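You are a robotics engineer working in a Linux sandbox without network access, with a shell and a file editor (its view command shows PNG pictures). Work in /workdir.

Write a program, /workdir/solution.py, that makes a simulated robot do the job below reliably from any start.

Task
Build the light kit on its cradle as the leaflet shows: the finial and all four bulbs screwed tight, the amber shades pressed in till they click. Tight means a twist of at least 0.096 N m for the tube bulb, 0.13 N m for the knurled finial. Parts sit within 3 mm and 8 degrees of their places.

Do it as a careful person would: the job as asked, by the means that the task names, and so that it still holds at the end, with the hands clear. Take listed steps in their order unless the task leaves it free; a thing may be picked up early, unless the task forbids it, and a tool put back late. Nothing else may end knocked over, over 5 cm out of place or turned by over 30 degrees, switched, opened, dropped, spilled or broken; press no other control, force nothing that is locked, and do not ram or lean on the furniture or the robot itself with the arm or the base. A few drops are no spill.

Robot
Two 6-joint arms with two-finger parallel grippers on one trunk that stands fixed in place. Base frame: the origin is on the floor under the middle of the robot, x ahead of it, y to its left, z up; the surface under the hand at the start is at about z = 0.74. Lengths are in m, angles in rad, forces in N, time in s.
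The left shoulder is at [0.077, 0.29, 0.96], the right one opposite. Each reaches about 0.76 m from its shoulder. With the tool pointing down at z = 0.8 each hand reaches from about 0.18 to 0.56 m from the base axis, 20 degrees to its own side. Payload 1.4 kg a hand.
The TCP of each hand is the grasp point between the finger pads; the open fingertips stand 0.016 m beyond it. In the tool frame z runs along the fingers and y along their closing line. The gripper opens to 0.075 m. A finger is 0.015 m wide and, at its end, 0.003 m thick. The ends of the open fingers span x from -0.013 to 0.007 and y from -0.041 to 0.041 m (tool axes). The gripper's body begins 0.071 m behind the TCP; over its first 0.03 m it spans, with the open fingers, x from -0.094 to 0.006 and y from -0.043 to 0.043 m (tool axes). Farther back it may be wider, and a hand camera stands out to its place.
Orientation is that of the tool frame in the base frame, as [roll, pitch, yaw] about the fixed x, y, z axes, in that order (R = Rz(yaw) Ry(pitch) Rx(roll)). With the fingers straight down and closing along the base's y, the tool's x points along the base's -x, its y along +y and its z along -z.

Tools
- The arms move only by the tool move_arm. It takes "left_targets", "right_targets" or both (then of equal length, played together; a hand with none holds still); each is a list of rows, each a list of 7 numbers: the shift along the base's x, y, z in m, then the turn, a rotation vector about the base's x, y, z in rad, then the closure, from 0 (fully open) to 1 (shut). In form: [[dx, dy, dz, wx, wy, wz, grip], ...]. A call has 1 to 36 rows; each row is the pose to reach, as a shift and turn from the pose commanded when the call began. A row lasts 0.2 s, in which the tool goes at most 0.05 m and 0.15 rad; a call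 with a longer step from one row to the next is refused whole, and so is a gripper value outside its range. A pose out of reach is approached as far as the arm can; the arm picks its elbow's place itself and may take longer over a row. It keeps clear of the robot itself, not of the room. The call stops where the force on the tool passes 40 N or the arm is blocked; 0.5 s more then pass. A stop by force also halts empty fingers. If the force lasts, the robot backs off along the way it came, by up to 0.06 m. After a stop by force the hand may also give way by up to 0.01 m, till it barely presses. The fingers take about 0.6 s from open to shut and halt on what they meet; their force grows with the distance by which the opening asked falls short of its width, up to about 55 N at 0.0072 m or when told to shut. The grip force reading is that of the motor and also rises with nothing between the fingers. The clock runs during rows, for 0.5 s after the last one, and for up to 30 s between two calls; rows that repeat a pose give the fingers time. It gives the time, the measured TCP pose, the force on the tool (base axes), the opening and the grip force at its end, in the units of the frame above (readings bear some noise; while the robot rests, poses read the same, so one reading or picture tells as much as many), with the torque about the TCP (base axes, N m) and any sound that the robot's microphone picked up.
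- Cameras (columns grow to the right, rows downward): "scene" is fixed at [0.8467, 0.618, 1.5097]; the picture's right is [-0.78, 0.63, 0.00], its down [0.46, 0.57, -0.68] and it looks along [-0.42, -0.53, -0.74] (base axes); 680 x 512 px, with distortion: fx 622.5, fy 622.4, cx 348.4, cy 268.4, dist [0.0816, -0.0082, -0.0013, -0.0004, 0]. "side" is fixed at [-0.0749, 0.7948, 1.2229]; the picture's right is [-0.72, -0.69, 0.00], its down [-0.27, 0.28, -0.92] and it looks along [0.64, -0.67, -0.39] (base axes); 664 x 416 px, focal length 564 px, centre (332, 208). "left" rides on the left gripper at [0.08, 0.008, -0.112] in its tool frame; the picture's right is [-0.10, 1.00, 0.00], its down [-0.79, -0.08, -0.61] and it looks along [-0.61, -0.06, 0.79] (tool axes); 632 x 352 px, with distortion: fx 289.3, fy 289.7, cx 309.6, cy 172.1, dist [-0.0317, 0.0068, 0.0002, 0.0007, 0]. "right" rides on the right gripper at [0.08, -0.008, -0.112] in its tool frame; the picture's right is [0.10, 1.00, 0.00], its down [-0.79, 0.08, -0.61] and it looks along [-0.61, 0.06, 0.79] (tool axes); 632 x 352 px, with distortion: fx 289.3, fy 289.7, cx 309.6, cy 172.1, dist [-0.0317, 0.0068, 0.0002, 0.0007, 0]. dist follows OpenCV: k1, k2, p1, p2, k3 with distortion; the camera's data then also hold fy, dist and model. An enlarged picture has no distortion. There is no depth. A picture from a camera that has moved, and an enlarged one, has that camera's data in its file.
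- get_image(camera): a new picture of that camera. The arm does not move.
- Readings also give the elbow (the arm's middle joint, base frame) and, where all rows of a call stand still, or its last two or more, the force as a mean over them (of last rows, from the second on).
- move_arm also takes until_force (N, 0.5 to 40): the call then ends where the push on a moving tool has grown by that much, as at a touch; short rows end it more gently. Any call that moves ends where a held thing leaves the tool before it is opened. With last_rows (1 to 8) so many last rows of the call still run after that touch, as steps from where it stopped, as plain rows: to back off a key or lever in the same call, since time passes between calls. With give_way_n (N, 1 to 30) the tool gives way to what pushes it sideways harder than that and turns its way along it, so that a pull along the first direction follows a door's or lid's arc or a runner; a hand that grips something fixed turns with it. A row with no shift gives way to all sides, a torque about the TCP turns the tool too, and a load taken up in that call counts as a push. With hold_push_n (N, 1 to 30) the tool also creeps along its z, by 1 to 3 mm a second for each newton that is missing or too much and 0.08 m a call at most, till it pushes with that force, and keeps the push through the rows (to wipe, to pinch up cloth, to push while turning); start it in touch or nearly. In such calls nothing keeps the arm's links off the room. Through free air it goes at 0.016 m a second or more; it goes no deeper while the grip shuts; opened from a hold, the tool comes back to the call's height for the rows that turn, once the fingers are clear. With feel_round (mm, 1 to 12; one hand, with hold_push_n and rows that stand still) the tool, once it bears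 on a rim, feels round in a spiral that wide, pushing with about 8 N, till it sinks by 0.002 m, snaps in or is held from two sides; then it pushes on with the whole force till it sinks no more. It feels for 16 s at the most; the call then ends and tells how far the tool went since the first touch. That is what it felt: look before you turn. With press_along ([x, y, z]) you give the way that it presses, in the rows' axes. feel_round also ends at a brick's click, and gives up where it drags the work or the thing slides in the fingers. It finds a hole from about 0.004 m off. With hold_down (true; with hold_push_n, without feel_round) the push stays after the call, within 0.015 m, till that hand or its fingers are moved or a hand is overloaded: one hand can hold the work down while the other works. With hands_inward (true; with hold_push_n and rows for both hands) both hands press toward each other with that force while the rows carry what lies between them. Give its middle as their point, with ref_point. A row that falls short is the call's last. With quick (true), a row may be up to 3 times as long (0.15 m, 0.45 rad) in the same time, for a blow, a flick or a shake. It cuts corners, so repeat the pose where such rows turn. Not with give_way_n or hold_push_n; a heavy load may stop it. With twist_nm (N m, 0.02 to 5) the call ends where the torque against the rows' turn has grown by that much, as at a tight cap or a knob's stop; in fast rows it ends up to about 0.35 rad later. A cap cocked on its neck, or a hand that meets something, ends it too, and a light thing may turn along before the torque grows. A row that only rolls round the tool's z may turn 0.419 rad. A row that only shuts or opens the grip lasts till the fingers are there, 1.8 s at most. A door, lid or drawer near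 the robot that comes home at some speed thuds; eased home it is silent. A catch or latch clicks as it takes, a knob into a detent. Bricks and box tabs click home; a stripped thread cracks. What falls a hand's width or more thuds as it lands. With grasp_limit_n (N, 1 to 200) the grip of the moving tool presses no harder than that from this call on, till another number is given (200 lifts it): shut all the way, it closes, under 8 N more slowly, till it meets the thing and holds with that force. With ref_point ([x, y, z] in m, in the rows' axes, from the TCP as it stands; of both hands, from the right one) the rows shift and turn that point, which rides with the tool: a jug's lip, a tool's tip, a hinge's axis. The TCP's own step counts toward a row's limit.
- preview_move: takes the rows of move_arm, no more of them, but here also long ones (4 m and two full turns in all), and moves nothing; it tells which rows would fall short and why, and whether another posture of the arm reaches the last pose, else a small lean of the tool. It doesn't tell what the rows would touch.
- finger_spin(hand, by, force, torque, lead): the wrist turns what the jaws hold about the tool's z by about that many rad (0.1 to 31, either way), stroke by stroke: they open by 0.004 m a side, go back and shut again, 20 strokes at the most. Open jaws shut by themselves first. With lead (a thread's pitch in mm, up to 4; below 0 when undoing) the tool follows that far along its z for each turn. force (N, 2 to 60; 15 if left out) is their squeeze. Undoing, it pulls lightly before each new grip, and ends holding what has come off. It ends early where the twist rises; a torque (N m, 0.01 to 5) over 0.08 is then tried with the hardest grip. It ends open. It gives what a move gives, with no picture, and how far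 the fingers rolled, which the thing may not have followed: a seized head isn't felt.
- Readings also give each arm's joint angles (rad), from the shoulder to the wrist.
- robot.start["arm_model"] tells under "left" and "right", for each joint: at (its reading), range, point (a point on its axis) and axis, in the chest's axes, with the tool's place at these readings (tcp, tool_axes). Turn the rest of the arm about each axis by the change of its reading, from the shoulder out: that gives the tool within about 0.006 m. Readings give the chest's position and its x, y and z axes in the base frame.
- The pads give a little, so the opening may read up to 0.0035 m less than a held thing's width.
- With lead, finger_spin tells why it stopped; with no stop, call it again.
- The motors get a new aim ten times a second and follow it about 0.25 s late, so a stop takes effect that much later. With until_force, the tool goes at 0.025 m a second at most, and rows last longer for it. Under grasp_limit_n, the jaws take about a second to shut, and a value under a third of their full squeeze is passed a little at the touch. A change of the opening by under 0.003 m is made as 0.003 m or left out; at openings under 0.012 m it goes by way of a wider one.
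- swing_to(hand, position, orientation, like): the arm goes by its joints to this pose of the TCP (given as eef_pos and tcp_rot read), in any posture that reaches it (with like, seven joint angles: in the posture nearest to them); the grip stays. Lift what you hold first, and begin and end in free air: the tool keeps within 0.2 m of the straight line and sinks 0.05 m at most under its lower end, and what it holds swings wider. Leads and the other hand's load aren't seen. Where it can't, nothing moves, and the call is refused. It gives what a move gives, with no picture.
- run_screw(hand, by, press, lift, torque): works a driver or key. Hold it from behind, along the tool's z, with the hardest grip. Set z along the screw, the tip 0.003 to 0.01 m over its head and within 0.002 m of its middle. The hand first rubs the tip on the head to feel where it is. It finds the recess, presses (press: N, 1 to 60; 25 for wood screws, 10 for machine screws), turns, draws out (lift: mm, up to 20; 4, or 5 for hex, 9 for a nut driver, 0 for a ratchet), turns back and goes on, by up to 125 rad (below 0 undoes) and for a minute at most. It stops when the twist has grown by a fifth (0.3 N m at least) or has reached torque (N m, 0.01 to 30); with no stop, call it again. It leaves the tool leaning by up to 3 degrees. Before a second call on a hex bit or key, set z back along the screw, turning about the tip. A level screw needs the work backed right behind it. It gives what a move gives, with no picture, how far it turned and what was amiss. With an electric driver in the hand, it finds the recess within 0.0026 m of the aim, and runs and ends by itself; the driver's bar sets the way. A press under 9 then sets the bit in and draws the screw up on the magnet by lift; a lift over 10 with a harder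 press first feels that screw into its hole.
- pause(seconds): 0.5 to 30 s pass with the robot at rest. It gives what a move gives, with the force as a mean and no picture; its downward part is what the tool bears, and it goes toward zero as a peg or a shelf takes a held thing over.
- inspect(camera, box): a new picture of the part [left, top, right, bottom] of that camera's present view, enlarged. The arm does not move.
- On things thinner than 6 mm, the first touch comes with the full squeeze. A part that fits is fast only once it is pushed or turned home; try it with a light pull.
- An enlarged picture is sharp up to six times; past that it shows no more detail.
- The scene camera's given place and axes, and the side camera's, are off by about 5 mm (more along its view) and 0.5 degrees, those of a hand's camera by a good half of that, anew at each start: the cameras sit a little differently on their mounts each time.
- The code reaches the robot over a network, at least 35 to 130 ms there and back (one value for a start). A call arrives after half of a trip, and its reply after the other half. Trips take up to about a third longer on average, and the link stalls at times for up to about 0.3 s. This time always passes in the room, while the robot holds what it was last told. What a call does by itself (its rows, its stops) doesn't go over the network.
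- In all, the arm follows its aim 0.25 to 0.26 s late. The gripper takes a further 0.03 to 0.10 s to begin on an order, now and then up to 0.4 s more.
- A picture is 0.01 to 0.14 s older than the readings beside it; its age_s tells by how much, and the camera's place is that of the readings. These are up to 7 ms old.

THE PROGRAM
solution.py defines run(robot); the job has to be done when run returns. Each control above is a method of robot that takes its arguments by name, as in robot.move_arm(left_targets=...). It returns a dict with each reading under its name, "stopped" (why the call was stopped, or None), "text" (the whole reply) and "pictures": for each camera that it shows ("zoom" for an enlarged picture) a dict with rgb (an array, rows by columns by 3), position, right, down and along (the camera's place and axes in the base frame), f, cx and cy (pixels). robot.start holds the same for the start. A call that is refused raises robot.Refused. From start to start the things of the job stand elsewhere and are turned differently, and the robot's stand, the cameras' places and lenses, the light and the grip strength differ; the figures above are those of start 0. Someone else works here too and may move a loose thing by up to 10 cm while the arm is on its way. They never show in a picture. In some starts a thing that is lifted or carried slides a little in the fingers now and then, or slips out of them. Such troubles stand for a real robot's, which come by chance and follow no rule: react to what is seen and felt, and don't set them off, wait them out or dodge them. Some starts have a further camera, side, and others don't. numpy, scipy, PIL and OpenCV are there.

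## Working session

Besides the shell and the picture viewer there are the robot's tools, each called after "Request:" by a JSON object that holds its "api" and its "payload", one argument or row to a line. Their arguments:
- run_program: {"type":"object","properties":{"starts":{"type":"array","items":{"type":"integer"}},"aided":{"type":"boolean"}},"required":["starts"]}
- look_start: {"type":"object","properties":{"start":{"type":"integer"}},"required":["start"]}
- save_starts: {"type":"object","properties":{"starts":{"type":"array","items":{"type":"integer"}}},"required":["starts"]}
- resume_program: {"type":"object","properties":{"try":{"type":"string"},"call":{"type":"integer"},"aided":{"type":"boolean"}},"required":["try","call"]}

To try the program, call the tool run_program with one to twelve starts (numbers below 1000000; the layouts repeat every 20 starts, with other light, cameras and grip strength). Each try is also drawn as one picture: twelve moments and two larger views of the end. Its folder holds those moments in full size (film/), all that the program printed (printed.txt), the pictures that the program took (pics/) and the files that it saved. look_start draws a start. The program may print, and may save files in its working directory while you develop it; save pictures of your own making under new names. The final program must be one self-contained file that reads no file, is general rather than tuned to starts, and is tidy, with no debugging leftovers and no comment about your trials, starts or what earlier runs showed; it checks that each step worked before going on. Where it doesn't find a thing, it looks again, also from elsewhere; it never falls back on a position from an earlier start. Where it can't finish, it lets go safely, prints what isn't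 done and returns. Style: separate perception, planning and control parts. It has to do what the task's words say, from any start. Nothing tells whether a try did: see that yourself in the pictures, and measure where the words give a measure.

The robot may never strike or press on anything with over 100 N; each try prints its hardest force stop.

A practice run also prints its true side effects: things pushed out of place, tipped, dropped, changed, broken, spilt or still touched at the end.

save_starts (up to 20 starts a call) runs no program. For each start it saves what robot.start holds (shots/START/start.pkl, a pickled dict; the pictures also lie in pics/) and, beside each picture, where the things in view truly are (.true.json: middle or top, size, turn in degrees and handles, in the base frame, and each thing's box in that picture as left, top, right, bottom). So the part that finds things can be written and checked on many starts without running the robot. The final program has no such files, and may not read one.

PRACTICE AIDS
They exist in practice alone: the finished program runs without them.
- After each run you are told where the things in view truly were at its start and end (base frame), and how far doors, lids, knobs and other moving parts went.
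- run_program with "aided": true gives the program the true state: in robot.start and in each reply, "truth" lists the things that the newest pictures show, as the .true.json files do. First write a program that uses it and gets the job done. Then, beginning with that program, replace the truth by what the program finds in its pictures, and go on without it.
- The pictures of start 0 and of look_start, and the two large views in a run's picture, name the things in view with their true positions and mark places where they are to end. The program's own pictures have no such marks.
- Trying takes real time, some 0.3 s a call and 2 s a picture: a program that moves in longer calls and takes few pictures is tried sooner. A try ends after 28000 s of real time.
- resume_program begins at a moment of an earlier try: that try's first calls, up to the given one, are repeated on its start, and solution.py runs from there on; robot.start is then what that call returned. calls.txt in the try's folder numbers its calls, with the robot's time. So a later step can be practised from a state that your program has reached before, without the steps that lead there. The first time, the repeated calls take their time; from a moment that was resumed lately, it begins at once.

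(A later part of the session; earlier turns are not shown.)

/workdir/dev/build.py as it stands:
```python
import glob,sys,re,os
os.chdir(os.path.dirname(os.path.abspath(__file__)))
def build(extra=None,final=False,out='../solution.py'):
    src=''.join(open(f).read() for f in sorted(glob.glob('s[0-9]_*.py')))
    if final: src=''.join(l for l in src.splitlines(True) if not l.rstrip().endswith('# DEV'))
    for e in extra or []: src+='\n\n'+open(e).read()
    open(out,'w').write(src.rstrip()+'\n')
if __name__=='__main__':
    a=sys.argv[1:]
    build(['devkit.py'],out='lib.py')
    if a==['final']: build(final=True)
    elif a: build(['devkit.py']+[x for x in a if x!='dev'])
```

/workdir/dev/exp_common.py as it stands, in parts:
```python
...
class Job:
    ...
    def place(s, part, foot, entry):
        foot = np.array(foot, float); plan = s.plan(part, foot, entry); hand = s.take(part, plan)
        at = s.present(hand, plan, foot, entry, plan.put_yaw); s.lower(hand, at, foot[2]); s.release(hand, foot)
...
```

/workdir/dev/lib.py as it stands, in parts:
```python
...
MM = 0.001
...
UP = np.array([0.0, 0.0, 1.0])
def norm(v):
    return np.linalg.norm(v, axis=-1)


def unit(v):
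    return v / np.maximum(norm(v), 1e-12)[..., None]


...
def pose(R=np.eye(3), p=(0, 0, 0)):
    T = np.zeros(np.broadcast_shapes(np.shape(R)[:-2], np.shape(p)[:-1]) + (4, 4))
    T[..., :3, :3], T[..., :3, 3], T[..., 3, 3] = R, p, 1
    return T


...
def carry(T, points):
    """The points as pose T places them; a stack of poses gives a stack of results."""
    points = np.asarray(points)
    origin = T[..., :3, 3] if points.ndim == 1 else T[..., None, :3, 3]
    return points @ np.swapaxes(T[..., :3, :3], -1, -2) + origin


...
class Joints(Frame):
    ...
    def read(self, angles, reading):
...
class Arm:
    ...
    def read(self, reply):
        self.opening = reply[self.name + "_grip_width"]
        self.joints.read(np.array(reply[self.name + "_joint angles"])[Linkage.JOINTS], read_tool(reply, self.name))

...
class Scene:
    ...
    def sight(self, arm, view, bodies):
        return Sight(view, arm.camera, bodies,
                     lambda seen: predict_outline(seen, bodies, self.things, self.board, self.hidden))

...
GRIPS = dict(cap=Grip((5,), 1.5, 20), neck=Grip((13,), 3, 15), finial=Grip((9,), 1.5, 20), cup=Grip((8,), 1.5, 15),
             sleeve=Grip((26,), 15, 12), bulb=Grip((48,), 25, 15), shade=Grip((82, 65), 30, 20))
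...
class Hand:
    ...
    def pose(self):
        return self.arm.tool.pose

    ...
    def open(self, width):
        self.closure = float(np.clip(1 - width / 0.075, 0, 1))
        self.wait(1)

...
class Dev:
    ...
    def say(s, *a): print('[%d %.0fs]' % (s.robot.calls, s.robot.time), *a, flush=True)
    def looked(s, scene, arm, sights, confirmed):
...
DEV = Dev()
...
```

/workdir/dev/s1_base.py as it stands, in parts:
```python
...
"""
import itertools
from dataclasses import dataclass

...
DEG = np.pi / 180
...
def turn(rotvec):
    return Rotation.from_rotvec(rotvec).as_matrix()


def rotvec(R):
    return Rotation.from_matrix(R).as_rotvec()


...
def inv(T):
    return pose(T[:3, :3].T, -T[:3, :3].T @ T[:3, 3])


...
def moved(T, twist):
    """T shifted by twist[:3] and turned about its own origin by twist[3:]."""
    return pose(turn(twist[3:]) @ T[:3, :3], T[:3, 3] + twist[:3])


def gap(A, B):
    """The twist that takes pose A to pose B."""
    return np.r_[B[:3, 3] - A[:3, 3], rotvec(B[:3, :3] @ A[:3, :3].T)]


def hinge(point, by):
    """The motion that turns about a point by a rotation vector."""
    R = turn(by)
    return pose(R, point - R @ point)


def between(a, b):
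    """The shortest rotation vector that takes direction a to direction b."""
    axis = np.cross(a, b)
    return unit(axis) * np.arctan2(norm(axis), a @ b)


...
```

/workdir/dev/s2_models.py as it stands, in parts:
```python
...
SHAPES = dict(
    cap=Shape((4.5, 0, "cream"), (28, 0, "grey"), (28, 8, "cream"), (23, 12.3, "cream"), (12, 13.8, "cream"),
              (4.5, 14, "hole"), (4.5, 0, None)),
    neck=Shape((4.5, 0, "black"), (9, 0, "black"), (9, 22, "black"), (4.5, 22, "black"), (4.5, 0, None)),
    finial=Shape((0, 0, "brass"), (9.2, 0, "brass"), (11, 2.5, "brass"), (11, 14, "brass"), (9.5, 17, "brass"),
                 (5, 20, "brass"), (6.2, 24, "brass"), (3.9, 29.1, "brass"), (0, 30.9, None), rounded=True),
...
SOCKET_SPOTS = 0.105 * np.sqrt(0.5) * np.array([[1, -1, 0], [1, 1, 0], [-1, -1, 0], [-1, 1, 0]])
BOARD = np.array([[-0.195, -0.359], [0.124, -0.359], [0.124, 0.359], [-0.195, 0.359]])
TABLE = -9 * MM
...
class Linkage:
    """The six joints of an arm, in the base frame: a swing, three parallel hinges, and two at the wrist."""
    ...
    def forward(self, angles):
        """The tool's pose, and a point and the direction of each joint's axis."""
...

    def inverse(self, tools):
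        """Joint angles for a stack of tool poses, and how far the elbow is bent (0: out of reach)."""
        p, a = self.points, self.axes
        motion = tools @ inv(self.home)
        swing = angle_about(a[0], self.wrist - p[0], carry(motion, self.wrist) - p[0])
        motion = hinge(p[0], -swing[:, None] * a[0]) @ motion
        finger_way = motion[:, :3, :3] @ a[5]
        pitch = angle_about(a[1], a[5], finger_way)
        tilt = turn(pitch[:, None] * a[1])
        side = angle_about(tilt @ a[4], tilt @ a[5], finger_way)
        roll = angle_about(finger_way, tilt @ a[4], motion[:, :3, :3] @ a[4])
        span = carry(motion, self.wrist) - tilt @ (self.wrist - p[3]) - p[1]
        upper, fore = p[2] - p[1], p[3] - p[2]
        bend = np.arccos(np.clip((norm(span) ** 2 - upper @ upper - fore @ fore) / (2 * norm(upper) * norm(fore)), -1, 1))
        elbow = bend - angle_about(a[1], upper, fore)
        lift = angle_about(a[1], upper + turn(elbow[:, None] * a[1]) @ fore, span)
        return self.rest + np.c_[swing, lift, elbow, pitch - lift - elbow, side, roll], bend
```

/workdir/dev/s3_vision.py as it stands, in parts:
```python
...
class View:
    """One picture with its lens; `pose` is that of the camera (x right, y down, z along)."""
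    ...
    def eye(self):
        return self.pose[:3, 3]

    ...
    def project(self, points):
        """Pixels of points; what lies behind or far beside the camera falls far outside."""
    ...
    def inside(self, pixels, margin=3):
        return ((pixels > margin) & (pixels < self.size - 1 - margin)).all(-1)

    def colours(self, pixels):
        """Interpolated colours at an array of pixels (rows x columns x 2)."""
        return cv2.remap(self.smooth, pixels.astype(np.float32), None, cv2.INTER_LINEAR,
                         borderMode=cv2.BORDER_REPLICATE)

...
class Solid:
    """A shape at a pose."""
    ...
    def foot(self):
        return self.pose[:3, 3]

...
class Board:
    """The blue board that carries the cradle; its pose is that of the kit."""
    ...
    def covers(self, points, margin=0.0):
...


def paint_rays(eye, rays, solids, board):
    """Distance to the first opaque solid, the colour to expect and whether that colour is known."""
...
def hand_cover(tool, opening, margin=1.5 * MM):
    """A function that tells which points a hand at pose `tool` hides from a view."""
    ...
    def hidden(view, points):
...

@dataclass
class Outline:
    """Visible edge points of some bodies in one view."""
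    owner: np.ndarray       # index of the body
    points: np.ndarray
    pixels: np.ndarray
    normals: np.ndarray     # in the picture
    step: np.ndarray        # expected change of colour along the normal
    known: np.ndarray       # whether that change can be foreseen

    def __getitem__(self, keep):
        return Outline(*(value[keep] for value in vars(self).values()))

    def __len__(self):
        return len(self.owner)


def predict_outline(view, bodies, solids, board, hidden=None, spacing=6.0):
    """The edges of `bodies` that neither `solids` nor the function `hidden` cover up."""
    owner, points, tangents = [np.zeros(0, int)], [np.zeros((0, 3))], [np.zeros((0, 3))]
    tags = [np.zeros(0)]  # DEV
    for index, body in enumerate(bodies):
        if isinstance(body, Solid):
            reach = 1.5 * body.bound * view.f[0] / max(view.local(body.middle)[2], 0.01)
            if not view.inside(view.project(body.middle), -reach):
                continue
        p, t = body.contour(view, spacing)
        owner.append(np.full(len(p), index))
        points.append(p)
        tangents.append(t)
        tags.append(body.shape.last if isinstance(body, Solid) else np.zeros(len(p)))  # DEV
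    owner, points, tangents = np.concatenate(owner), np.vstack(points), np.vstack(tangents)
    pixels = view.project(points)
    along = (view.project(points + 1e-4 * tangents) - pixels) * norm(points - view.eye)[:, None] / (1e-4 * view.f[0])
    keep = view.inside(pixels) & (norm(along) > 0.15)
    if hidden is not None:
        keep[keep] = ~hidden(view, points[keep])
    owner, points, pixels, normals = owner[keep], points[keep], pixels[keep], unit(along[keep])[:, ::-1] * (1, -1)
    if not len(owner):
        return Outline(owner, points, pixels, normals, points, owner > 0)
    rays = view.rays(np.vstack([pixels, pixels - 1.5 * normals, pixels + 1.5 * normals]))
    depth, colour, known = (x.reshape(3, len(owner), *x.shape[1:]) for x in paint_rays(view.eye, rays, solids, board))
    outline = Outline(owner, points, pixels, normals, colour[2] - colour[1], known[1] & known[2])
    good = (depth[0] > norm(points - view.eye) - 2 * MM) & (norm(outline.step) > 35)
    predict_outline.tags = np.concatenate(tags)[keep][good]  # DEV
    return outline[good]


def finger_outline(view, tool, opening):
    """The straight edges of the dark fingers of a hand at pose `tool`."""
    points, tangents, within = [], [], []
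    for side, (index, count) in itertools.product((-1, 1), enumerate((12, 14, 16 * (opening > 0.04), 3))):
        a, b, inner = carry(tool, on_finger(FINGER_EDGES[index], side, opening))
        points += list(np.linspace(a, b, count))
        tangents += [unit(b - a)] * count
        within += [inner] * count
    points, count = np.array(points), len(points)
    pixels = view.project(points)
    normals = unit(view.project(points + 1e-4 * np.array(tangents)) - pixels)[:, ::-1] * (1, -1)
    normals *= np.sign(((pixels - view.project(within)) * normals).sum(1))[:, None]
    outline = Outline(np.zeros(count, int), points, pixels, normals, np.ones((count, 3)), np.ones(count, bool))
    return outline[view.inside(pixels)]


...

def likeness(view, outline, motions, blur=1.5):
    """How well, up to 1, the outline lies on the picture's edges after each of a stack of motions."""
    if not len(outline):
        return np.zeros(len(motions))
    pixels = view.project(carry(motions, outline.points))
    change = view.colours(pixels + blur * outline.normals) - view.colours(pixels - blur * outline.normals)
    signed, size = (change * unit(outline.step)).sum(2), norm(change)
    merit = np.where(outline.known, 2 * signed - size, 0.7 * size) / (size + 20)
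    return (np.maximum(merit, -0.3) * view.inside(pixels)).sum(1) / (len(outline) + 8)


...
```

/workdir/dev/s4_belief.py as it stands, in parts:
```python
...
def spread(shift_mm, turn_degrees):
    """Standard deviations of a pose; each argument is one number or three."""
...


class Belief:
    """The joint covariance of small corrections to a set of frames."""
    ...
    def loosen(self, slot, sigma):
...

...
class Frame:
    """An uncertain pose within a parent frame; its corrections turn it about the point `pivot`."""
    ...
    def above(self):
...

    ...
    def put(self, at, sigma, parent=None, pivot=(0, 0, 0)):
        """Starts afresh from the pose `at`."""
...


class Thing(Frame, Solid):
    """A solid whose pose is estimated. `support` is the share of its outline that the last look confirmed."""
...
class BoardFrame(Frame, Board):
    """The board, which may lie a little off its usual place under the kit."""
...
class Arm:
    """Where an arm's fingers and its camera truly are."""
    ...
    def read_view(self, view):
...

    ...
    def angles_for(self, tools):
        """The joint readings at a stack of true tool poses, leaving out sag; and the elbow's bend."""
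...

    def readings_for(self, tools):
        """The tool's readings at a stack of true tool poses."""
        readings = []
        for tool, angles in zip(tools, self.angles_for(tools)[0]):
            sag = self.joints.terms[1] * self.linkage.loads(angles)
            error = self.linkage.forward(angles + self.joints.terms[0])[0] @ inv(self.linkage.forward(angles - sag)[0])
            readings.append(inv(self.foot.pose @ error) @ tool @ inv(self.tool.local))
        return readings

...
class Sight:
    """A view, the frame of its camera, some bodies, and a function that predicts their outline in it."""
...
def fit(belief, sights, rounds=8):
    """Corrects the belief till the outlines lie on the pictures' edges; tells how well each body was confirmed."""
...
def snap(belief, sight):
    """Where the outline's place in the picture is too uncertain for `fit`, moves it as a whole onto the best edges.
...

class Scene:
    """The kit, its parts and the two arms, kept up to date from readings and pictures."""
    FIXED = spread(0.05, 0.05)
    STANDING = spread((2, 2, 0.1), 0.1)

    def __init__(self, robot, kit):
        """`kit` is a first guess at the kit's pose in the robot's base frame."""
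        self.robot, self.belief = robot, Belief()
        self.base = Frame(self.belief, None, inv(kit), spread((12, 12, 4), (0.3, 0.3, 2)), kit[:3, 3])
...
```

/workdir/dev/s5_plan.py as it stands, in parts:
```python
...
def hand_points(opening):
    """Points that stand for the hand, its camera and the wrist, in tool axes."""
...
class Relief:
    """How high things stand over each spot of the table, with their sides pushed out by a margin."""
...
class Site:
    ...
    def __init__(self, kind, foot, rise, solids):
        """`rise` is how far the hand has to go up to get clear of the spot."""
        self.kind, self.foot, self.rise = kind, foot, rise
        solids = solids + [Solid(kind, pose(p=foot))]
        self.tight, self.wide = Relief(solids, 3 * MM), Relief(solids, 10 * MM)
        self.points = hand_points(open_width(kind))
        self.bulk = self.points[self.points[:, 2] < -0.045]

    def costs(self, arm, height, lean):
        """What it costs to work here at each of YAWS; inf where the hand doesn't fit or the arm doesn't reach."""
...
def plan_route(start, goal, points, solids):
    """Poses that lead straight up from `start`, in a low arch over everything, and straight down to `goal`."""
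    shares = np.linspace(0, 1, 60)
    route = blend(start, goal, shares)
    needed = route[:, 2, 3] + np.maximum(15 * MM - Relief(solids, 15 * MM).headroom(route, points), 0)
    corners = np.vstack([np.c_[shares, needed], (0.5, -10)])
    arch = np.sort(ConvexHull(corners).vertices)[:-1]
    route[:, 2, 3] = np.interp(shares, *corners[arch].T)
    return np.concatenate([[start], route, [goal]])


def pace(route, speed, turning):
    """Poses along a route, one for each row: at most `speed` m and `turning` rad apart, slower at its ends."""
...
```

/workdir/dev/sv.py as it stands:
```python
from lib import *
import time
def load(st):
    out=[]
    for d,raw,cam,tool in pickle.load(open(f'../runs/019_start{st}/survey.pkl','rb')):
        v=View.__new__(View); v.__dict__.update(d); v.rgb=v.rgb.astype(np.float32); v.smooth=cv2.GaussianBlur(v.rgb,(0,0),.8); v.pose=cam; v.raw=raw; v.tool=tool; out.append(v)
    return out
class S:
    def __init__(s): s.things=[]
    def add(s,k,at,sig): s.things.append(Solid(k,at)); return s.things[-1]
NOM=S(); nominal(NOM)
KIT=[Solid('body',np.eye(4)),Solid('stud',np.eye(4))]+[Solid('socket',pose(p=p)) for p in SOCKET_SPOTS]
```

View /workdir/tmp/a.png

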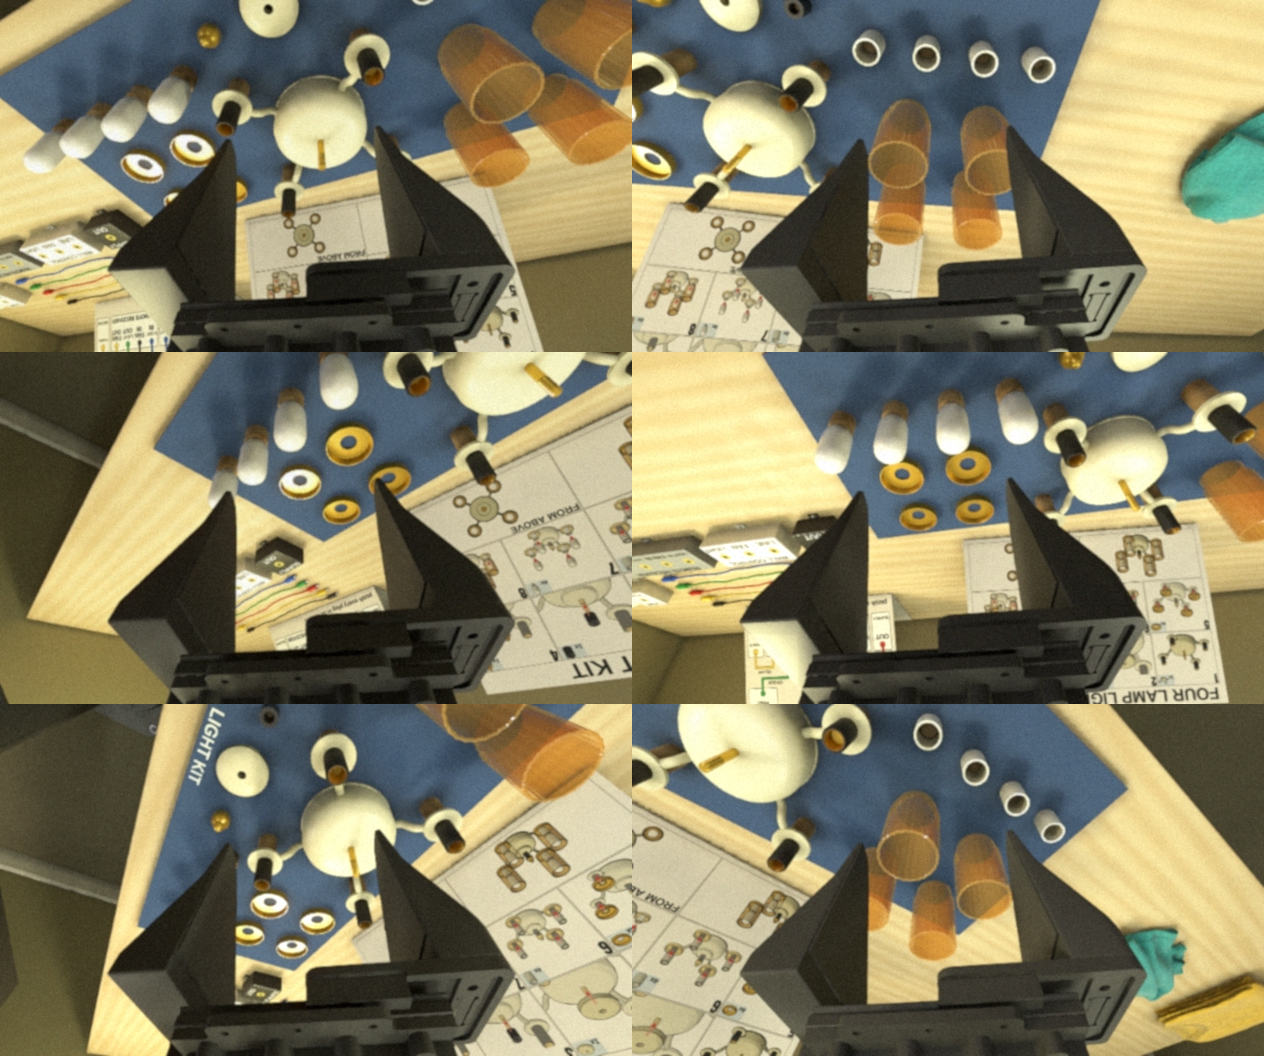

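```bash
cd /workdir/dev; python3 - <<'EOF'
p='s3_vision.py'; s=open(p).read()
s=s[:s.index('def likeness')]
s=s.replace("def predict_outline(view, bodies, solids, board, hidden=None, spacing=6.0):","def predict_outline(view, bodies, solids, board, hidden=None, spacing=6.0, margin=3):")
s=s.replace("if not view.inside(view.project(body.middle), -reach):","if not view.inside(view.project(body.middle), margin - reach):")
s=s.replace("keep = view.inside(pixels) & (norm(along) > 0.15)","keep = view.inside(pixels, margin) & (norm(along) > 0.15)")
s+='''def open_parts(view, solids, board, hidden):
    """A picture that is 1 where neither the solids nor the function `hidden` fill the view, else 0."""
    pixels = np.stack(np.meshgrid(*(np.arange(0, size, 2) for size in view.size)), -1)
    rays = view.rays(pixels.reshape(-1, 2))
    filled = np.isfinite(paint_rays(view.eye, rays, solids, board)[0]) | hidden(view, view.eye + 0.25 * rays)
    coarse = cv2.erode(1 - filled.reshape(pixels.shape[:2]).astype(np.float32), np.ones((3, 3)))
    return cv2.resize(coarse, view.size.tolist())


def likeness(view, outline, motions, mask=None, blur=1.5):
    """After each of a stack of motions: how much of the outline lies on fitting edges, and how much is in sight."""
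    if not len(outline):
        return np.zeros((2, len(motions)))
    pixels = view.project(carry(motions, outline.points))
    change = view.colours(pixels + blur * outline.normals) - view.colours(pixels - blur * outline.normals)
    signed, size = (change * unit(outline.step)).sum(2), norm(change)
    merit = np.maximum(np.where(outline.known, 2 * signed - size, 0.7 * size) / (size + 20), -0.3)
    seen = view.inside(pixels) * (1 if mask is None else cv2.remap(mask, pixels.astype(np.float32), None, cv2.INTER_NEAREST))
    return np.array([(merit * seen).sum(1), seen.sum(1)])


def grid(low, high, step):
    """Spots on the ground that fill a rectangle."""
    x, y = (np.arange(a + step / 2, b, step) for a, b in zip(low, high))
    return np.stack(np.meshgrid(x, y, 0.0), -1).reshape(-1, 3)


def scan(views, masks, kind, low, high, board=None):
    """Spots within a rectangle, and how well the views show a thing of some kind standing at each.

    Without `board`, the thing is taken to stand on a board wherever it is.
    """
    tile = 0.06
    spots, scores, offsets = [], [], grid([-tile / 2] * 2, [tile / 2] * 2, 2.5 * MM)
    for centre in grid(low, np.add(high, tile / 2), tile):
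        solid, under = Solid(kind, pose(p=centre)), board or Board(pose(p=centre))
        spots.append(centre + offsets + np.where(under.covers(centre + offsets), 0, TABLE)[:, None] * UP)
        merit, seen = 0, 0
        for view, mask in zip(views, masks):
            outline = predict_outline(view, [solid], [solid], under, spacing=3.5, margin=-40)
            outline.known[:] = True
            merit, seen = (merit, seen) + likeness(view, outline, pose(p=spots[-1] - centre), mask).T if 0 else np.array([merit + 0 * spots[-1][:, 0], seen + 0 * spots[-1][:, 0]]) + likeness(view, outline, pose(p=spots[-1] - centre), mask)
        scores.append(merit / (seen + 1.5 * SHAPES[kind].radius / MM))
    return np.vstack(spots), np.concatenate(scores)
'''
open(p,'w').write(s)
EOF
python3 build.py; cat > t.py <<'EOF'
from sv import *
for st,sel in ((6,(0,1,2)),(8,(0,3,5)),(2,(1,3,4))):
  vs=load(st); vs=[vs[i] for i in sel]; t=time.time()
  masks=[open_parts(v,KIT,Board(np.eye(4)),hand_cover(v.tool,.075)) for v in vs]; print(time.time()-t)
  for kind in GRIPS:
    t=time.time(); sp,m=scan(vs,masks,kind,BOARD.min(0)-.05,BOARD.max(0)+.05,Board(np.eye(4)))
    res=[]
    for k in range(7):
        i=m.argmax(); tr=[x for x in NOM.things+KIT if norm((x.foot-sp[i])[:2])<.006]
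        res.append('%.2f%s'%(m[i],'' if tr and tr[0].kind==kind else '(%s)'%(tr[0].kind if tr else '%d,%d'%tuple(sp[i,:2]*1000)))); m[norm(sp-sp[i])<SHAPES[kind].radius*1.5]=-1
    print(st,kind,'%.1fs'%(time.time()-t),*res)
EOF
python3 t.py
```

```text
0.22075796127319336
6 cap 0.9s 0.51 0.33(cup) 0.24(76,-180) 0.24(cup) 0.22(73,-277) 0.17(41,-387) 0.16(-91,-145)
6 neck 0.4s 0.44(-103,192) 0.38(-103,254) 0.37(-241,-237) 0.33(48,-395) 0.32(-241,-252) 0.32(-103,132) 0.31(173,-122)
6 finial 0.6s 0.43 0.32(81,-162) 0.28(58,-407) 0.27(106,-407) 0.26(81,-252) 0.25(53,-282) 0.24(171,-120)
6 cup 1.7s 0.49 0.43 0.41 0.35 0.23(cap) 0.21(148,-37) 0.20(151,22)
6 sleeve 0.7s 0.53 0.53 0.45 0.42 0.28(-13,-257) 0.26(103,-407) 0.24(-131,12)
6 bulb 0.9s 0.52 0.47 0.41 0.25(sleeve) 0.24(-143,12) 0.24(76,-387) 0.21(sleeve)
6 shade 1.9s 0.46 0.40 0.30 0.28 0.25(61,-392) 0.19(cup) 0.16(158,67)
0.17438530921936035
8 cap 0.9s 0.47 0.17(76,-180) 0.17(-226,242) 0.15(cup) 0.15(-81,-272) 0.14(-93,189) 0.14(cup)
8 neck 0.5s 0.42(-103,139) 0.40(173,-90) 0.31(-101,334) 0.30(-103,199) 0.30(-241,277) 0.29(-241,-245) 0.29(156,-132)
8 finial 0.6s 0.46 0.29(173,-90) 0.27(78,-162) 0.26(173,-137) 0.26(63,-197) 0.24(66,-250) 0.24(153,-5)
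8 cup 1.6s 0.44 0.44 0.42 0.39 0.21(166,-107) 0.19(cap) 0.18(141,94)
8 sleeve 0.8s 0.49 0.49 0.49 0.49 0.30(161,-132) 0.24(-21,-262) 0.22(63,-270)
8 bulb 0.9s 0.49 0.41 0.39 0.33 0.22(-148,4) 0.20(-111,242) 0.19(-31,157)
8 shade 2.1s 0.42 0.41 0.32 0.28 0.20(56,-390) 0.17(108,302) 0.16(158,-117)
0.19852375984191895
2 cap 1.0s 0.60 0.23(cup) 0.21(-13,-275) 0.19(cup) 0.17(-83,-275) 0.17(76,-182) 0.17(-223,24)
2 neck 0.5s 0.40(-101,194) 0.34(-101,132) 0.33(-188,-5) 0.32 0.32(-101,257) 0.30(-188,19) 0.27(-103,317)
2 finial 0.6s 0.49 0.29(-31,-287) 0.25(71,-250) 0.24(-8,-255) 0.24(83,-165) 0.23(-191,-7) 0.22(173,-182)
2 cup 1.8s 0.50 0.48 0.41 0.40 0.24(cap) 0.19(148,22) 0.14(146,69)
2 sleeve 0.9s 0.60 0.59 0.53 0.47 0.24(-86,-197) 0.22(-86,-125) 0.21(-18,-262)
2 bulb 1.0s 0.47 0.46 0.45 0.33 0.33(-146,19) 0.24(sleeve) 0.19(-86,-262)
2 shade 2.2s 0.50 0.35 0.31 0.22 0.17(158,304) 0.13(156,47) 0.13(118,277)
```

```bash
cd /workdir/dev; python3 - <<'EOF'
p='s3_vision.py'; s=open(p).read()
s=s.replace('''    step: np.ndarray        # expected change of colour along the normal
    known: np.ndarray       # whether that change can be foreseen
''','''    before: np.ndarray      # expected colour on the side from which the normal comes
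    step: np.ndarray        # expected change of colour along the normal
    known: np.ndarray       # whether that change can be foreseen
''')
s=s.replace("return Outline(owner, points, pixels, normals, points, owner > 0)","return Outline(owner, points, pixels, normals, points, points, owner > 0)")
s=s.replace("normals, colour[2] - colour[1], known","normals, colour[1], colour[2] - colour[1], known")
s=s.replace("outline = Outline(np.zeros(count, int), points, pixels, normals, np.ones((count, 3)), np.ones(count, bool))",
 "outline = Outline(np.zeros(count, int), points, pixels, normals, *np.ones((2, count, 3)), np.ones(count, bool))")
s=s[:s.index('def likeness')]
s+='''def likeness(view, outline, motions, mask=None, blur=1.5):
    """After each of a stack of motions: how much of the outline lies on fitting edges, and how much is in sight."""
    if not len(outline):
        return np.zeros((2, len(motions)))
    pixels = view.project(carry(motions, outline.points))
    before, after = (view.colours(pixels + side * blur * outline.normals) for side in (-1, 1))
    signed, size = ((after - before) * unit(outline.step)).sum(2), norm(after - before)
    tint = np.log((before + after + 40) / (2 * outline.before + outline.step + 40))
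    shade = tint.mean(2)
    alike = np.exp(-(shade / PAR[0]) ** 2 - (norm(tint - shade[..., None]) / PAR[1]) ** 2)
    merit = np.where(outline.known, (2 * signed - size) * np.where(2 * signed > size, alike, 1), 0.5 * size) / (size + PAR[2])
    seen = view.inside(pixels) * (1 if mask is None else cv2.remap(mask, pixels.astype(np.float32), None, cv2.INTER_NEAREST))
    return np.array([(np.maximum(merit, -0.3) * seen).sum(1), seen.sum(1)])


PAR = [.5, .3, 20]


def grid(low, high, step):
    """Spots on the ground that fill a rectangle."""
    x, y = (np.arange(a + step / 2, b, step) for a, b in zip(low, high))
    return np.stack(np.meshgrid(x, y, 0.0), -1).reshape(-1, 3)


def scan(views, masks, kind, low, high, board=None):
    """Spots within a rectangle, and how well the views show a thing of some kind standing at each.

    Without `board`, the thing is taken to stand on a board wherever it is.
    """
    tile = 0.06
    spots, scores, offsets = [], [], grid([-tile / 2] * 2, [tile / 2] * 2, 2.5 * MM)
    for centre in grid(low, np.add(high, tile / 2), tile):
        solid, under = Solid(kind, pose(p=centre)), board or Board(pose(p=centre))
        shifts = offsets + np.where(under.covers(centre + offsets), 0, TABLE)[:, None] * UP
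        total = 0
        for view, mask in zip(views, masks):
            outline = predict_outline(view, [solid], [solid], under, spacing=3.5, margin=-40)
            outline.known[:] = True
            total = total + likeness(view, outline, pose(p=shifts), mask)
        spots.append(centre + shifts)
        scores.append(total[0] / (total[1] + 20 + SHAPES[kind].radius / MM))
    return np.vstack(spots), np.concatenate(scores)
'''
open(p,'w').write(s)
EOF
python3 build.py; cat > t.py <<'EOF'
from sv import *
import lib
data=[]
for st,sel in ((6,(0,1,2)),(8,(0,3,5)),(2,(1,3,4)),(9,(0,1,3)),(10,(2,4,5)),(11,(0,3,5))):
  vs=load(st); vs=[vs[i] for i in sel]
  data.append((vs,[open_parts(v,KIT,Board(np.eye(4)),hand_cover(v.tool,.075)) for v in vs]))
  v=vs[0]; px=v.project(np.array([[[-.15,y,0] for y in (-.1,-.04,.04,.1)]+[[.0,-.11,0],[-.08,.12,0],[0,.11,0]]])); print(st,np.median(v.colours(px)[0],0))
for par in ([9,9,20],[.5,.3,20],[.4,.2,10],[.6,.2,10]):
  lib.PAR[:]=par; print(par)
  for kind in GRIPS:
    res=[]
    for vs,masks in data:
      sp,m=scan(vs,masks,kind,BOARD.min(0)-.02,BOARD.max(0)+.02,Board(np.eye(4)))
      true=[x for x in NOM.things if x.kind==kind]
      t=sorted(m[norm(sp-x.foot)<.006].max() for x in true)
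      for x in true: m[norm(sp-x.foot)<SHAPES[kind].radius*1.5]=-1
      res.append('%.2f/%.2f'%(t[0],m.max()))
    print('%7s'%kind,*res)
EOF
time python3 t.py
```

```text
6 [62.41 80.43 97.46]
8 [65.67 82.26 99.2 ]
2 [ 70.48  87.57 103.38]
9 [57.24 72.57 84.21]
10 [74.29 64.09 60.26]
11 [61.52 74.95 88.81]
[9, 9, 20]
    cap 0.48/0.31 0.41/0.16 0.58/0.21 0.59/0.20 0.47/0.30 0.46/0.17
   neck 0.17/0.27 0.00/0.27 0.26/0.25 0.22/0.23 0.23/0.25 0.00/0.26
 finial 0.30/0.24 0.35/0.26 0.41/0.23 0.38/0.24 0.31/0.20 0.36/0.26
    cup 0.39/0.20 0.41/0.17 0.43/0.24 0.43/0.24 0.41/0.23 0.43/0.16
 sleeve 0.40/0.26 0.39/0.24 0.44/0.24 0.42/0.19 0.40/0.25 0.39/0.24
   bulb 0.08/0.22 0.22/0.19 0.25/0.31 0.22/0.21 0.07/0.34 0.20/0.21
  shade 0.26/0.15 0.27/0.20 0.22/0.16 0.27/0.12 0.24/0.20 0.26/0.18
[0.5, 0.3, 20]
    cap 0.35/0.12 0.35/0.11 0.45/0.12 0.39/0.10 0.32/0.11 0.29/0.12
   neck 0.14/0.12 0.00/0.13 0.20/0.16 0.17/0.13 0.17/0.15 0.00/0.12
 finial 0.17/0.16 0.22/0.16 0.27/0.14 0.21/0.14 0.15/0.11 0.19/0.15
    cup 0.17/0.04 0.23/0.07 0.27/0.04 0.24/0.05 0.22/0.06 0.24/0.05
 sleeve 0.30/0.12 0.29/0.15 0.31/0.15 0.22/0.13 0.25/0.14 0.26/0.09
   bulb 0.05/0.13 0.15/0.14 0.18/0.12 0.13/0.10 0.04/0.14 0.11/0.11
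  shade 0.20/0.06 0.21/0.12 0.17/0.07 0.17/0.05 0.17/0.12 0.18/0.09
[0.4, 0.2, 10]
    cap 0.30/0.09 0.31/0.11 0.38/0.12 0.30/0.10 0.26/0.10 0.23/0.12
   neck 0.14/0.17 0.00/0.19 0.22/0.22 0.18/0.18 0.18/0.21 0.00/0.15
 finial 0.13/0.16 0.18/0.14 0.22/0.13 0.17/0.13 0.11/0.09 0.15/0.13
    cup 0.15/0.03 0.20/0.05 0.23/0.02 0.20/0.05 0.20/0.05 0.19/0.03
 sleeve 0.25/0.11 0.24/0.14 0.26/0.12 0.16/0.12 0.19/0.12 0.18/0.09
   bulb 0.04/0.11 0.12/0.13 0.15/0.10 0.10/0.09 0.03/0.11 0.08/0.09
  shade 0.20/0.04 0.21/0.12 0.17/0.06 0.16/0.06 0.17/0.12 0.16/0.11
[0.6, 0.2, 10]
    cap 0.35/0.11 0.33/0.12 0.42/0.14 0.36/0.13 0.31/0.11 0.28/0.13
   neck 0.15/0.17 0.00/0.20 0.23/0.23 0.19/0.19 0.19/0.22 0.00/0.16
 finial 0.17/0.17 0.23/0.15 0.27/0.14 0.24/0.15 0.17/0.11 0.21/0.15
    cup 0.18/0.03 0.23/0.06 0.25/0.02 0.23/0.06 0.22/0.05 0.20/0.05
 sleeve 0.29/0.12 0.30/0.16 0.32/0.13 0.22/0.14 0.26/0.14 0.25/0.09
   bulb 0.05/0.13 0.14/0.15 0.16/0.12 0.11/0.11 0.04/0.14 0.09/0.12
  shade 0.21/0.06 0.23/0.13 0.18/0.07 0.20/0.06 0.19/0.13 0.19/0.12
real	4m10.574s
user	4m8.359s
sys	0m0.729s
```

```bash
cd /workdir
cd dev; python3 - <<'EOF'
p='s3_vision.py'; s=open(p).read()
s=s[:s.index('def open_parts')]
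s+='''def open_parts(view, solids, board, hidden):
    """A picture that is 1 where neither the solids nor the function `hidden` fill the view, else 0."""
    pixels = np.stack(np.meshgrid(*(np.arange(0, size, 2) for size in view.size)), -1)
    rays = view.rays(pixels.reshape(-1, 2))
    filled = np.isfinite(paint_rays(view.eye, rays, solids, board)[0]) | hidden(view, view.eye + 0.25 * rays)
    coarse = cv2.erode(1 - filled.reshape(pixels.shape[:2]).astype(np.float32), np.ones((3, 3)))
    return cv2.resize(coarse, view.size.tolist())


def likeness(view, outline, motions, blur, mask=None):
    """How like the outline the picture is, up to 1, after each of a stack of motions.

    Colours are compared `blur` pixels to either side of it, and only where `mask` is 1.
    """
    if not len(outline):
        return np.zeros(len(motions))
    pixels = view.project(carry(motions, outline.points))
    before, after = (view.colours(pixels + side * blur * outline.normals) for side in (-1, 1))
    signed, size = ((after - before) * unit(outline.step)).sum(2), norm(after - before)
    tint = np.log((before + after + 40) / (2 * outline.before + outline.step + 40))
    shade = tint.mean(2)
    alike = np.exp(-(shade / 0.7) ** 2 - (norm(tint - shade[..., None]) / 0.45) ** 2)
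    merit = np.where(outline.known, (2 * signed - size) * np.where(2 * signed > size, alike, 1), 0.5 * size) / (size + 20)
    seen = view.inside(pixels) * 1.0
    if mask is not None:
        seen *= cv2.remap(mask, pixels.astype(np.float32), None, cv2.INTER_NEAREST)
    return (np.maximum(merit, -0.3) * seen).sum(1) / (0.7 * seen.sum(1) + 0.3 * len(outline) + 10)


def grid(low, high, step):
    """Spots on the ground that fill a rectangle."""
    x, y = (np.arange(a + step / 2, b, step) for a, b in zip(low, high))
    return np.stack(np.meshgrid(x, y, 0.0), -1).reshape(-1, 3)


def shifts_within(reach, step):
    """A stack of level shifts."""
    return pose(p=grid([-reach - step / 2] * 2, [reach + step / 2] * 2, step))


def scan(view, mask, kind, low, high, board=None):
    """Spots within a rectangle, and how well the view shows a thing of some kind standing at each.

    Without `board`, the thing is taken to stand on a board wherever it is.
    """
    tile = 0.06
    spots, scores, offsets = [], [], grid([-tile / 2] * 2, [tile / 2] * 2, 2.5 * MM)
    for centre in grid(low, np.add(high, tile / 2), tile):
        solid, under = Solid(kind, pose(p=centre)), board or Board(pose(p=centre))
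        shifts = offsets + np.where(under.covers(centre + offsets), 0, TABLE)[:, None] * UP
        outline = predict_outline(view, [solid], [solid], under, spacing=3.0, margin=-40)
        outline.known[:] = True
        spots.append(centre + shifts)
        scores.append(likeness(view, outline, pose(p=shifts), 1.5, mask))
    return np.vstack(spots), np.concatenate(scores)
'''
open(p,'w').write(s)

p='s4_belief.py'; s=open(p).read()
a=s.index('    def readings_for'); b=s.index('@dataclass\nclass Sight')
s=s[:a]+'''    def commands_for(self, tools, forces):
        """The poses to command so that the soft arm stands at true tool poses while forces act on the tool."""
        offsets, sag = self.joints.terms[:2]
        commands = []
        for tool, force, angles in zip(tools, forces, self.angles_for(tools)[0]):
            give = sag * self.linkage.loads(angles) + \\
                (sag + 1 / Linkage.STIFFNESS) * self.linkage.torques(angles, force @ self.foot.pose[:3, :3])
            error = self.linkage.forward(angles + offsets)[0] @ inv(self.linkage.forward(angles - give)[0])
            commands.append(inv(self.foot.pose @ error) @ tool @ inv(self.tool.local))
        return commands


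'''+s[b:]
s=s[:s.index('class Scene:')]
s+='''KIT = [("body", 0 * UP), ("stud", 0 * UP)] + [("socket", spot) for spot in SOCKET_SPOTS]
PARTS = dict(cap=1, neck=1, finial=1, cup=4, sleeve=4, bulb=4, shade=4)


class Scene:
    """The kit, its parts and the two arms, kept up to date from readings and pictures."""
    FIXED = spread(0.05, 0.05)
    AHEAD = np.array([0.5, 0, 0.74 - TABLE])    # the frame's origin in the base frame, till the kit is found

    def __init__(self, robot):
        self.robot, self.belief = robot, Belief()
        self.base = Frame(self.belief, None, pose(p=-self.AHEAD), self.FIXED)
        self.arms = {name: Arm(self.belief, self.base, name, robot.start) for name in ("left", "right")}
        self.board = BoardFrame(self.belief, None, np.eye(4), spread((0.5, 0.5, 0.05), (0.02, 0.02, 0.1)))
        self.things = []

    def add(self, kind, at, sigma):
        self.things.append(Thing(self.belief, kind, at, sigma))
        return self.things[-1]

    def without(self, part):
        return [thing for thing in self.things if thing is not part]

    def missing(self):
        """The kinds of which not all parts are accounted for."""
        return [kind for kind, count in PARTS.items() if sum(thing.kind == kind for thing in self.things) < count]

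    def read(self, reply):
        for arm in self.arms.values():
            arm.read(reply)

    def hidden(self, view, points):
        return np.any([hand_cover(arm.tool.pose, arm.opening)(view, points) for arm in self.arms.values()], 0)

    def picture(self, arm, box=None):
        reply = self.robot.get_image(camera=arm.name) if box is None else \\
            self.robot.inspect(camera=arm.name, box=[int(side) for side in box])
        view = View(next(iter(reply["pictures"].values())))
        view.call = self.robot.calls  # DEV
        arm.read_view(view)
        view.pose = arm.camera.pose
        return view

    def close_up(self, arm, view, points):
        """An enlarged picture of the part of `view` that shows some points."""
        pixels = view.project(points)
        half = np.clip((np.ptp(pixels, axis=0) / view.size).max() * 0.7, 0.1, 0.5) * view.size
        middle = np.clip((pixels.min(0) + pixels.max(0)) / 2, half, view.size - half)
        return self.picture(arm, np.r_[middle - half, middle + half])

    def sight(self, arm, view, bodies):
        return Sight(view, arm.camera, bodies,
                     lambda seen: predict_outline(seen, bodies, self.things, self.board, self.hidden))

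    def rate(self, view, solid, motions, others):
        """How like a solid the view is after each of a stack of small motions."""
        outline = predict_outline(view, [solid], others + [solid], self.board, self.hidden, spacing=4.0)
        return likeness(view, outline, motions, max(1.5, 0.8 * MM * view.f[0] / norm(solid.middle - view.eye)))

    def look(self, arm, part=None, motions=None):
        """Fits everything to a new picture, and to an enlarged one of a part, which may have made one of `motions`."""
        views = [self.picture(arm)]
        snap(self.belief, self.sight(arm, views[0], [self.board] + self.things))
        views[0].pose = arm.camera.pose
        if motions is not None:
            scores = self.rate(views[0], part, motions, self.without(part))
            slight = norm(carry(motions, part.points) - part.points).max(1) < 1.5 * MM
            DEV.sought(part, scores, slight, motions)  # DEV
            if scores.max() > 1.2 * scores[slight].max() + 0.04:
                part.put(motions[scores.argmax()] @ part.pose, spread(1.2, 1.5), part.parent, part.pivot)
        if part is not None:
            views.append(self.close_up(arm, views[0], part.points))
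        sights = [self.sight(arm, view, [self.board] + self.things) for view in views]
        confirmed = fit(self.belief, sights)
        for thing in self.things:
            marks = confirmed.get(thing, [])
            thing.support = np.mean(marks) if len(marks) >= 15 else np.nan
        DEV.looked(self, arm, sights, confirmed)  # DEV
        views[0].pose = arm.camera.pose
        return views[0]

    def look_at_standing(self, arm, part):
        """Looks at a loose part, which may have been nudged; tells whether it is there."""
        self.belief.loosen(part.slot, spread((0.5, 0.5, 0.1), 0.1))
        self.look(arm, part, shifts_within(8 * MM, MM))
        return part.support > 0.3

    def look_at_mounted(self, arm, part):
        """Looks at a part on the kit, which may sit higher or lower than thought."""
        self.look(arm, part, pose(p=np.outer(np.arange(-8, 30, 0.5) * MM, UP)))

    def look_at_held(self, arm, part):
        """Looks at a part between the fingers, which may have slid or tipped there; tells whether it is there."""
        tool = arm.tool.pose
        self.belief.loosen(part.slot, spread((0.4, 0.1, 0.4), (0.1, 0.6, 0.1)))
        self.look(arm, part, np.array([hinge(tool[:3, 3], tool[:3, 1] * tilt * DEG) @ pose(p=-part.axis * slide * MM)
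                                       for tilt in range(-18, 19, 2) for slide in range(-6, 33)]))
        return part.support > 0.25

    def look_at_fingers(self, arm):
        """Finds out more about where the hand's camera sits against its fingers."""
        view = self.picture(arm)
        tips = carry(arm.tool.pose, np.array([(0, -45, 16), (0, 45, 16), (-35, 0, -24)]) * MM)
        sights = [Sight(seen, arm.camera, [arm.tool], lambda v: finger_outline(v, arm.tool.pose, arm.opening))
                  for seen in (view, self.close_up(arm, view, tips))]
        fit(self.belief, sights)

    def find_kit(self, arm):
        """Looks for the kit and, if it is in view, makes its frame that of the scene."""
        view = self.picture(arm)
        mask = open_parts(view, [], self.board, self.hidden)
        spots, scores = scan(view, mask, "body", (-0.25, -0.6), (0.3, 0.6))
        best, kit, shifts = 0, None, shifts_within(6 * MM, 2 * MM)
        for yaw in np.arange(-45, 45, 1.5) * DEG:
            guess = pose(turn(yaw * UP), spots[scores.argmax()])
            solids = [Solid(kind, guess @ pose(p=spot)) for kind, spot in KIT]
            fits = likeness(view, predict_outline(view, solids, solids, Board(guess), spacing=4.0), shifts, 2.0, mask)
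            if fits.max() > best:
                best, kit = fits.max(), shifts[fits.argmax()] @ guess
        DEV.say('kit', scores.max(), best, kit[:3, 3] + self.AHEAD, rotvec(kit[:3, :3]) / DEG)  # DEV
        if best < 0.15:
            return False
        self.base.put(inv(kit) @ self.base.pose, spread((25, 25, 8), (0.3, 0.3, 4)), pivot=kit[:3, 3] + self.AHEAD)
        kit_things = [self.add(kind, pose(p=spot), self.FIXED) for kind, spot in KIT]
        self.look(arm)
        self.look(arm, kit_things[0])
        if np.nanmean([0] + [thing.support for thing in kit_things]) > 0.3:
            return True
        self.things = []
        self.base.put(pose(p=-self.AHEAD), self.FIXED)
        return False

    def has_room(self, kind, spot, margin):
        """Whether a part could stand on a spot without touching anything else on the ground."""
        return all(norm((thing.foot - spot)[:2]) > thing.shape.r[:2].max() + SHAPES[kind].r[:2].max() + margin
                   for thing in self.things if thing.foot[2] < 0.01 and (thing.kind, kind) != ("holder", "bulb"))

    def confirm(self, arm, view, kind, spot):
        """Takes an enlarged picture of a spot; if a part of some kind stands there, adds it to the scene."""
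        guess, shifts = Solid(kind, pose(p=spot)), shifts_within(4 * MM, 0.5 * MM)
        seen = self.close_up(arm, view, guess.points)
        scores = self.rate(seen, guess, shifts, self.things)
        DEV.confirmed(seen, guess, shifts, scores)  # DEV
        if scores.max() < 0.22:
            return None
        at = shifts[scores.argmax()] @ guess.pose
        if kind == "bulb" and self.has_room("holder", spot, 0):
            self.add("holder", at, spread((3, 3, 0.1), 0.1))
        return self.add(kind, at, spread((3, 3, 2 if kind in ("bulb", "finial") else 0.1), 0.1))

    def discover(self, arm):
        """Adds the missing parts that stand in the camera's view, on the board or near it."""
        view = self.look(arm)
        mask = open_parts(view, self.things, self.board, self.hidden)
        maps = {kind: scan(view, mask, kind, BOARD.min(0) - 0.1, BOARD.max(0) + 0.1, self.board)
                for kind in self.missing()}
        refuted = 0
        while refuted < 6 and self.missing():
            kind = max(self.missing(), key=lambda k: maps[k][1].max())
            spots, scores = maps[kind]
            spot = spots[scores.argmax()]
            if scores.max() < 0.1:
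                break
            DEV.coarse = scores.max()  # DEV
            scores[norm(spots - spot) < 1.2 * SHAPES[kind].radius] = 0
            if not self.has_room(kind, spot, -3 * MM):
                continue
            if self.confirm(arm, view, kind, spot):
                mask *= open_parts(view, self.things[-1:], self.board, self.hidden)
                for other, (places, ratings) in maps.items():
                    some = np.flatnonzero(ratings > 0.1)
                    u, v = np.clip(view.project(places[some] + UP * SHAPES[other].height / 2), 0, view.size - 1).astype(int).T
                    ratings[some] *= 0.3 + 0.7 * mask[v, u]
            else:
                refuted += 1
        self.look(arm)
'''
open(p,'w').write(s)

p='s2_models.py'; s=open(p).read()
s=s.replace('''    def inverse(self, tools):''','''    def torques(self, angles, force):
        """The torque that a force on the tool puts on each joint."""
        tool, p, axes = self.forward(angles)
        return (np.cross(tool[:3, 3] - p, force) * axes).sum(1)

    def inverse(self, tools):''')
open(p,'w').write(s)

p='s5_plan.py'; s=open(p).read()
s=s.replace('''        self.bulk = self.points[self.points[:, 2] < -0.045]
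''','''        self.bulk = self.points[self.points[:, 2] < -0.045]
        self.costs = functools.cache(self.costs)
''')
s=s.replace('''np.maximum(15 * MM - Relief(solids, 15 * MM)''','''np.maximum(25 * MM - Relief(solids, 15 * MM)''')
open(p,'w').write(s)
p='s1_base.py'; s=open(p).read()
s=s.replace("import itertools\n","import functools\nimport itertools\n")
open(p,'w').write(s)
EOF
cat > s6_control.py <<'EOF'


# ============================================================================
# Control
# ============================================================================


class Setback(Exception):
    """A step went wrong in a way that another attempt may mend."""


class Hand:
    """Moves one hand to true poses in the kit's frame."""
    FREE = np.zeros(3)

    def __init__(self, robot, scene, name):
        self.robot, self.scene, self.name, self.arm = robot, scene, name, scene.arms[name]
        self.closure, self.reply = 0.0, robot.start
        self.part = None                # what it carries
        self.load = self.FREE           # the force on the tool for which the present command allows
        self.shortfall = np.zeros(6)    # how much further it was told to go than it went

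    @property
    def pose(self):
        return self.arm.tool.pose

    @property
    def twist(self):
        """The torque, in N m, with which the hand turns something clockwise as seen from above."""
        return self.reply[self.name + "_ft_torque"][2]

    @property
    def heard(self):
        return str(self.reply.get("heard", ""))

    def send(self, shifts, **options):
        """Plays rows of six numbers with the present grip; tells why they were stopped, or None."""
        rows, before = [[*map(float, shift), self.closure] for shift in shifts], self.arm.joints.reading
        self.reply = self.robot.move_arm(**{self.name + "_targets": rows}, **options)
        self.scene.read(self.reply)
        self.shortfall = self.shortfall + shifts[-1] - gap(before, self.arm.joints.reading)
        stop = self.reply["stopped"]
        DEV.moved(self, rows, options)  # DEV
        if stop:
            self.load, self.shortfall = self.FREE, np.zeros(6)
        if self.part and ("left the tool" in (stop or "") or self.arm.opening < self.part.shape.radius / 2):
            raise Setback(f"the {self.part.kind} left the fingers")
        return stop

    def follow(self, poses, loads=None, **options):
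        """Goes through poses, one a row, bearing a force at each; tells why it was stopped, or None."""
        loads = np.broadcast_to(self.FREE if loads is None else loads, (len(poses), 3))
        commands = self.arm.commands_for(np.concatenate([[self.pose], poses]), np.vstack([self.load, loads]))
        self.load = loads[-1]
        for first in range(0, len(poses), 36):
            stop = self.send([gap(commands[first], T) for T in commands[first + 1:first + 37]], **options)
            if stop:
                return stop
        return None

    def glide(self, goal, **options):
        """Goes straight to a pose."""
        return self.follow(pace([self.pose, goal], 0.015, 0.1), **options)

    def travel(self, goal):
        """Goes to a pose over everything that stands in between."""
        points = hand_points(self.arm.opening)
        if self.part:
            points = np.vstack([points, carry(inv(self.pose), self.part.points)])
        stop = self.follow(pace(plan_route(self.pose, goal, points, self.scene.without(self.part)), 0.03, 0.12))
        if stop:
            raise Setback(f"the {self.name} hand was {stop}")

    def settle(self, goal, sideways, upward):
        """Corrects the soft arm's place till it is near enough to a pose; fails if something is in its way."""
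        self.shortfall = np.zeros(6)
        for _ in range(6):
            error = gap(self.pose, goal)
            if norm(error[:2]) < sideways and abs(error[2]) < upward and norm(error[3:]) < 1 * DEG:
                return
            if norm(self.shortfall[:3]) > 30 * MM:
                break
            self.glide(goal)
        error = gap(self.pose, goal)
        DEV.say('unsettled', error * 1000, self.shortfall * 1000)  # DEV
        if norm(error[:2]) > sideways + 2 * MM or abs(error[2]) > upward + 3 * MM:
            self.ease()
            raise Setback(f"the {self.name} hand doesn't get to its place")

    def ease(self):
        """Takes back the part of its last commands that the hand couldn't follow."""
        rows = 1 + int(max(norm(self.shortfall[:3]) / 0.03, norm(self.shortfall[3:]) / 0.1))
        self.send(np.outer(np.arange(1, rows + 1) / rows, -self.shortfall))
        self.shortfall = np.zeros(6)

    def lower(self, goal):
        """Goes down to a pose, or till the hand meets something."""
        for _ in range(4):
            height, self.shortfall = self.pose[2, 3], np.zeros(6)
            if not self.glide(goal, until_force=4) and self.shortfall[2] < -3 * MM:
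                self.shortfall *= (0, 0, 0.7, 0, 0, 0)
                self.ease()
            if self.pose[2, 3] < goal[2, 3] + 7 * MM or self.pose[2, 3] > height - MM:
                return

    def press(self, force):
        """Pushes down on what it holds, up to a force in N, and lets up again, without leaving its place.

        The push leans a little with the fingers, which spares the soft wrist.
        """
        outward = unit((self.pose[:3, 3] - self.arm.shoulder) * (1, 1, 0))
        way = UP - 0.45 * (self.pose[:3, 2] @ outward) * outward
        levels = np.arange(force, 0, -0.5)
        commands = self.arm.commands_for(np.array([self.pose] * len(levels)), np.outer(levels, way))
        peak = next(level for level, T in zip(levels, commands) if norm(gap(commands[-1], T)[:3]) < 0.19)
        shares = np.r_[np.linspace(0, 1, 16)[1:], 1, np.linspace(1, 0, 12)]
        DEV.say('press', peak)  # DEV
        self.follow(np.array([self.pose] * len(shares)), np.outer(shares * peak, way))

    def set_opening(self, width):
        """Sets the opening for the next move."""
        self.closure = float(np.clip(1 - width / 0.075, 0, 1))

    def open(self, width):
        self.part = None
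        self.set_opening(width)
        self.send(np.zeros((1, 6)))

    def squeeze(self, force):
        self.closure = 1.0
        self.send(np.zeros((1, 6)), grasp_limit_n=force)
EOF
```

```text
(no output)
```

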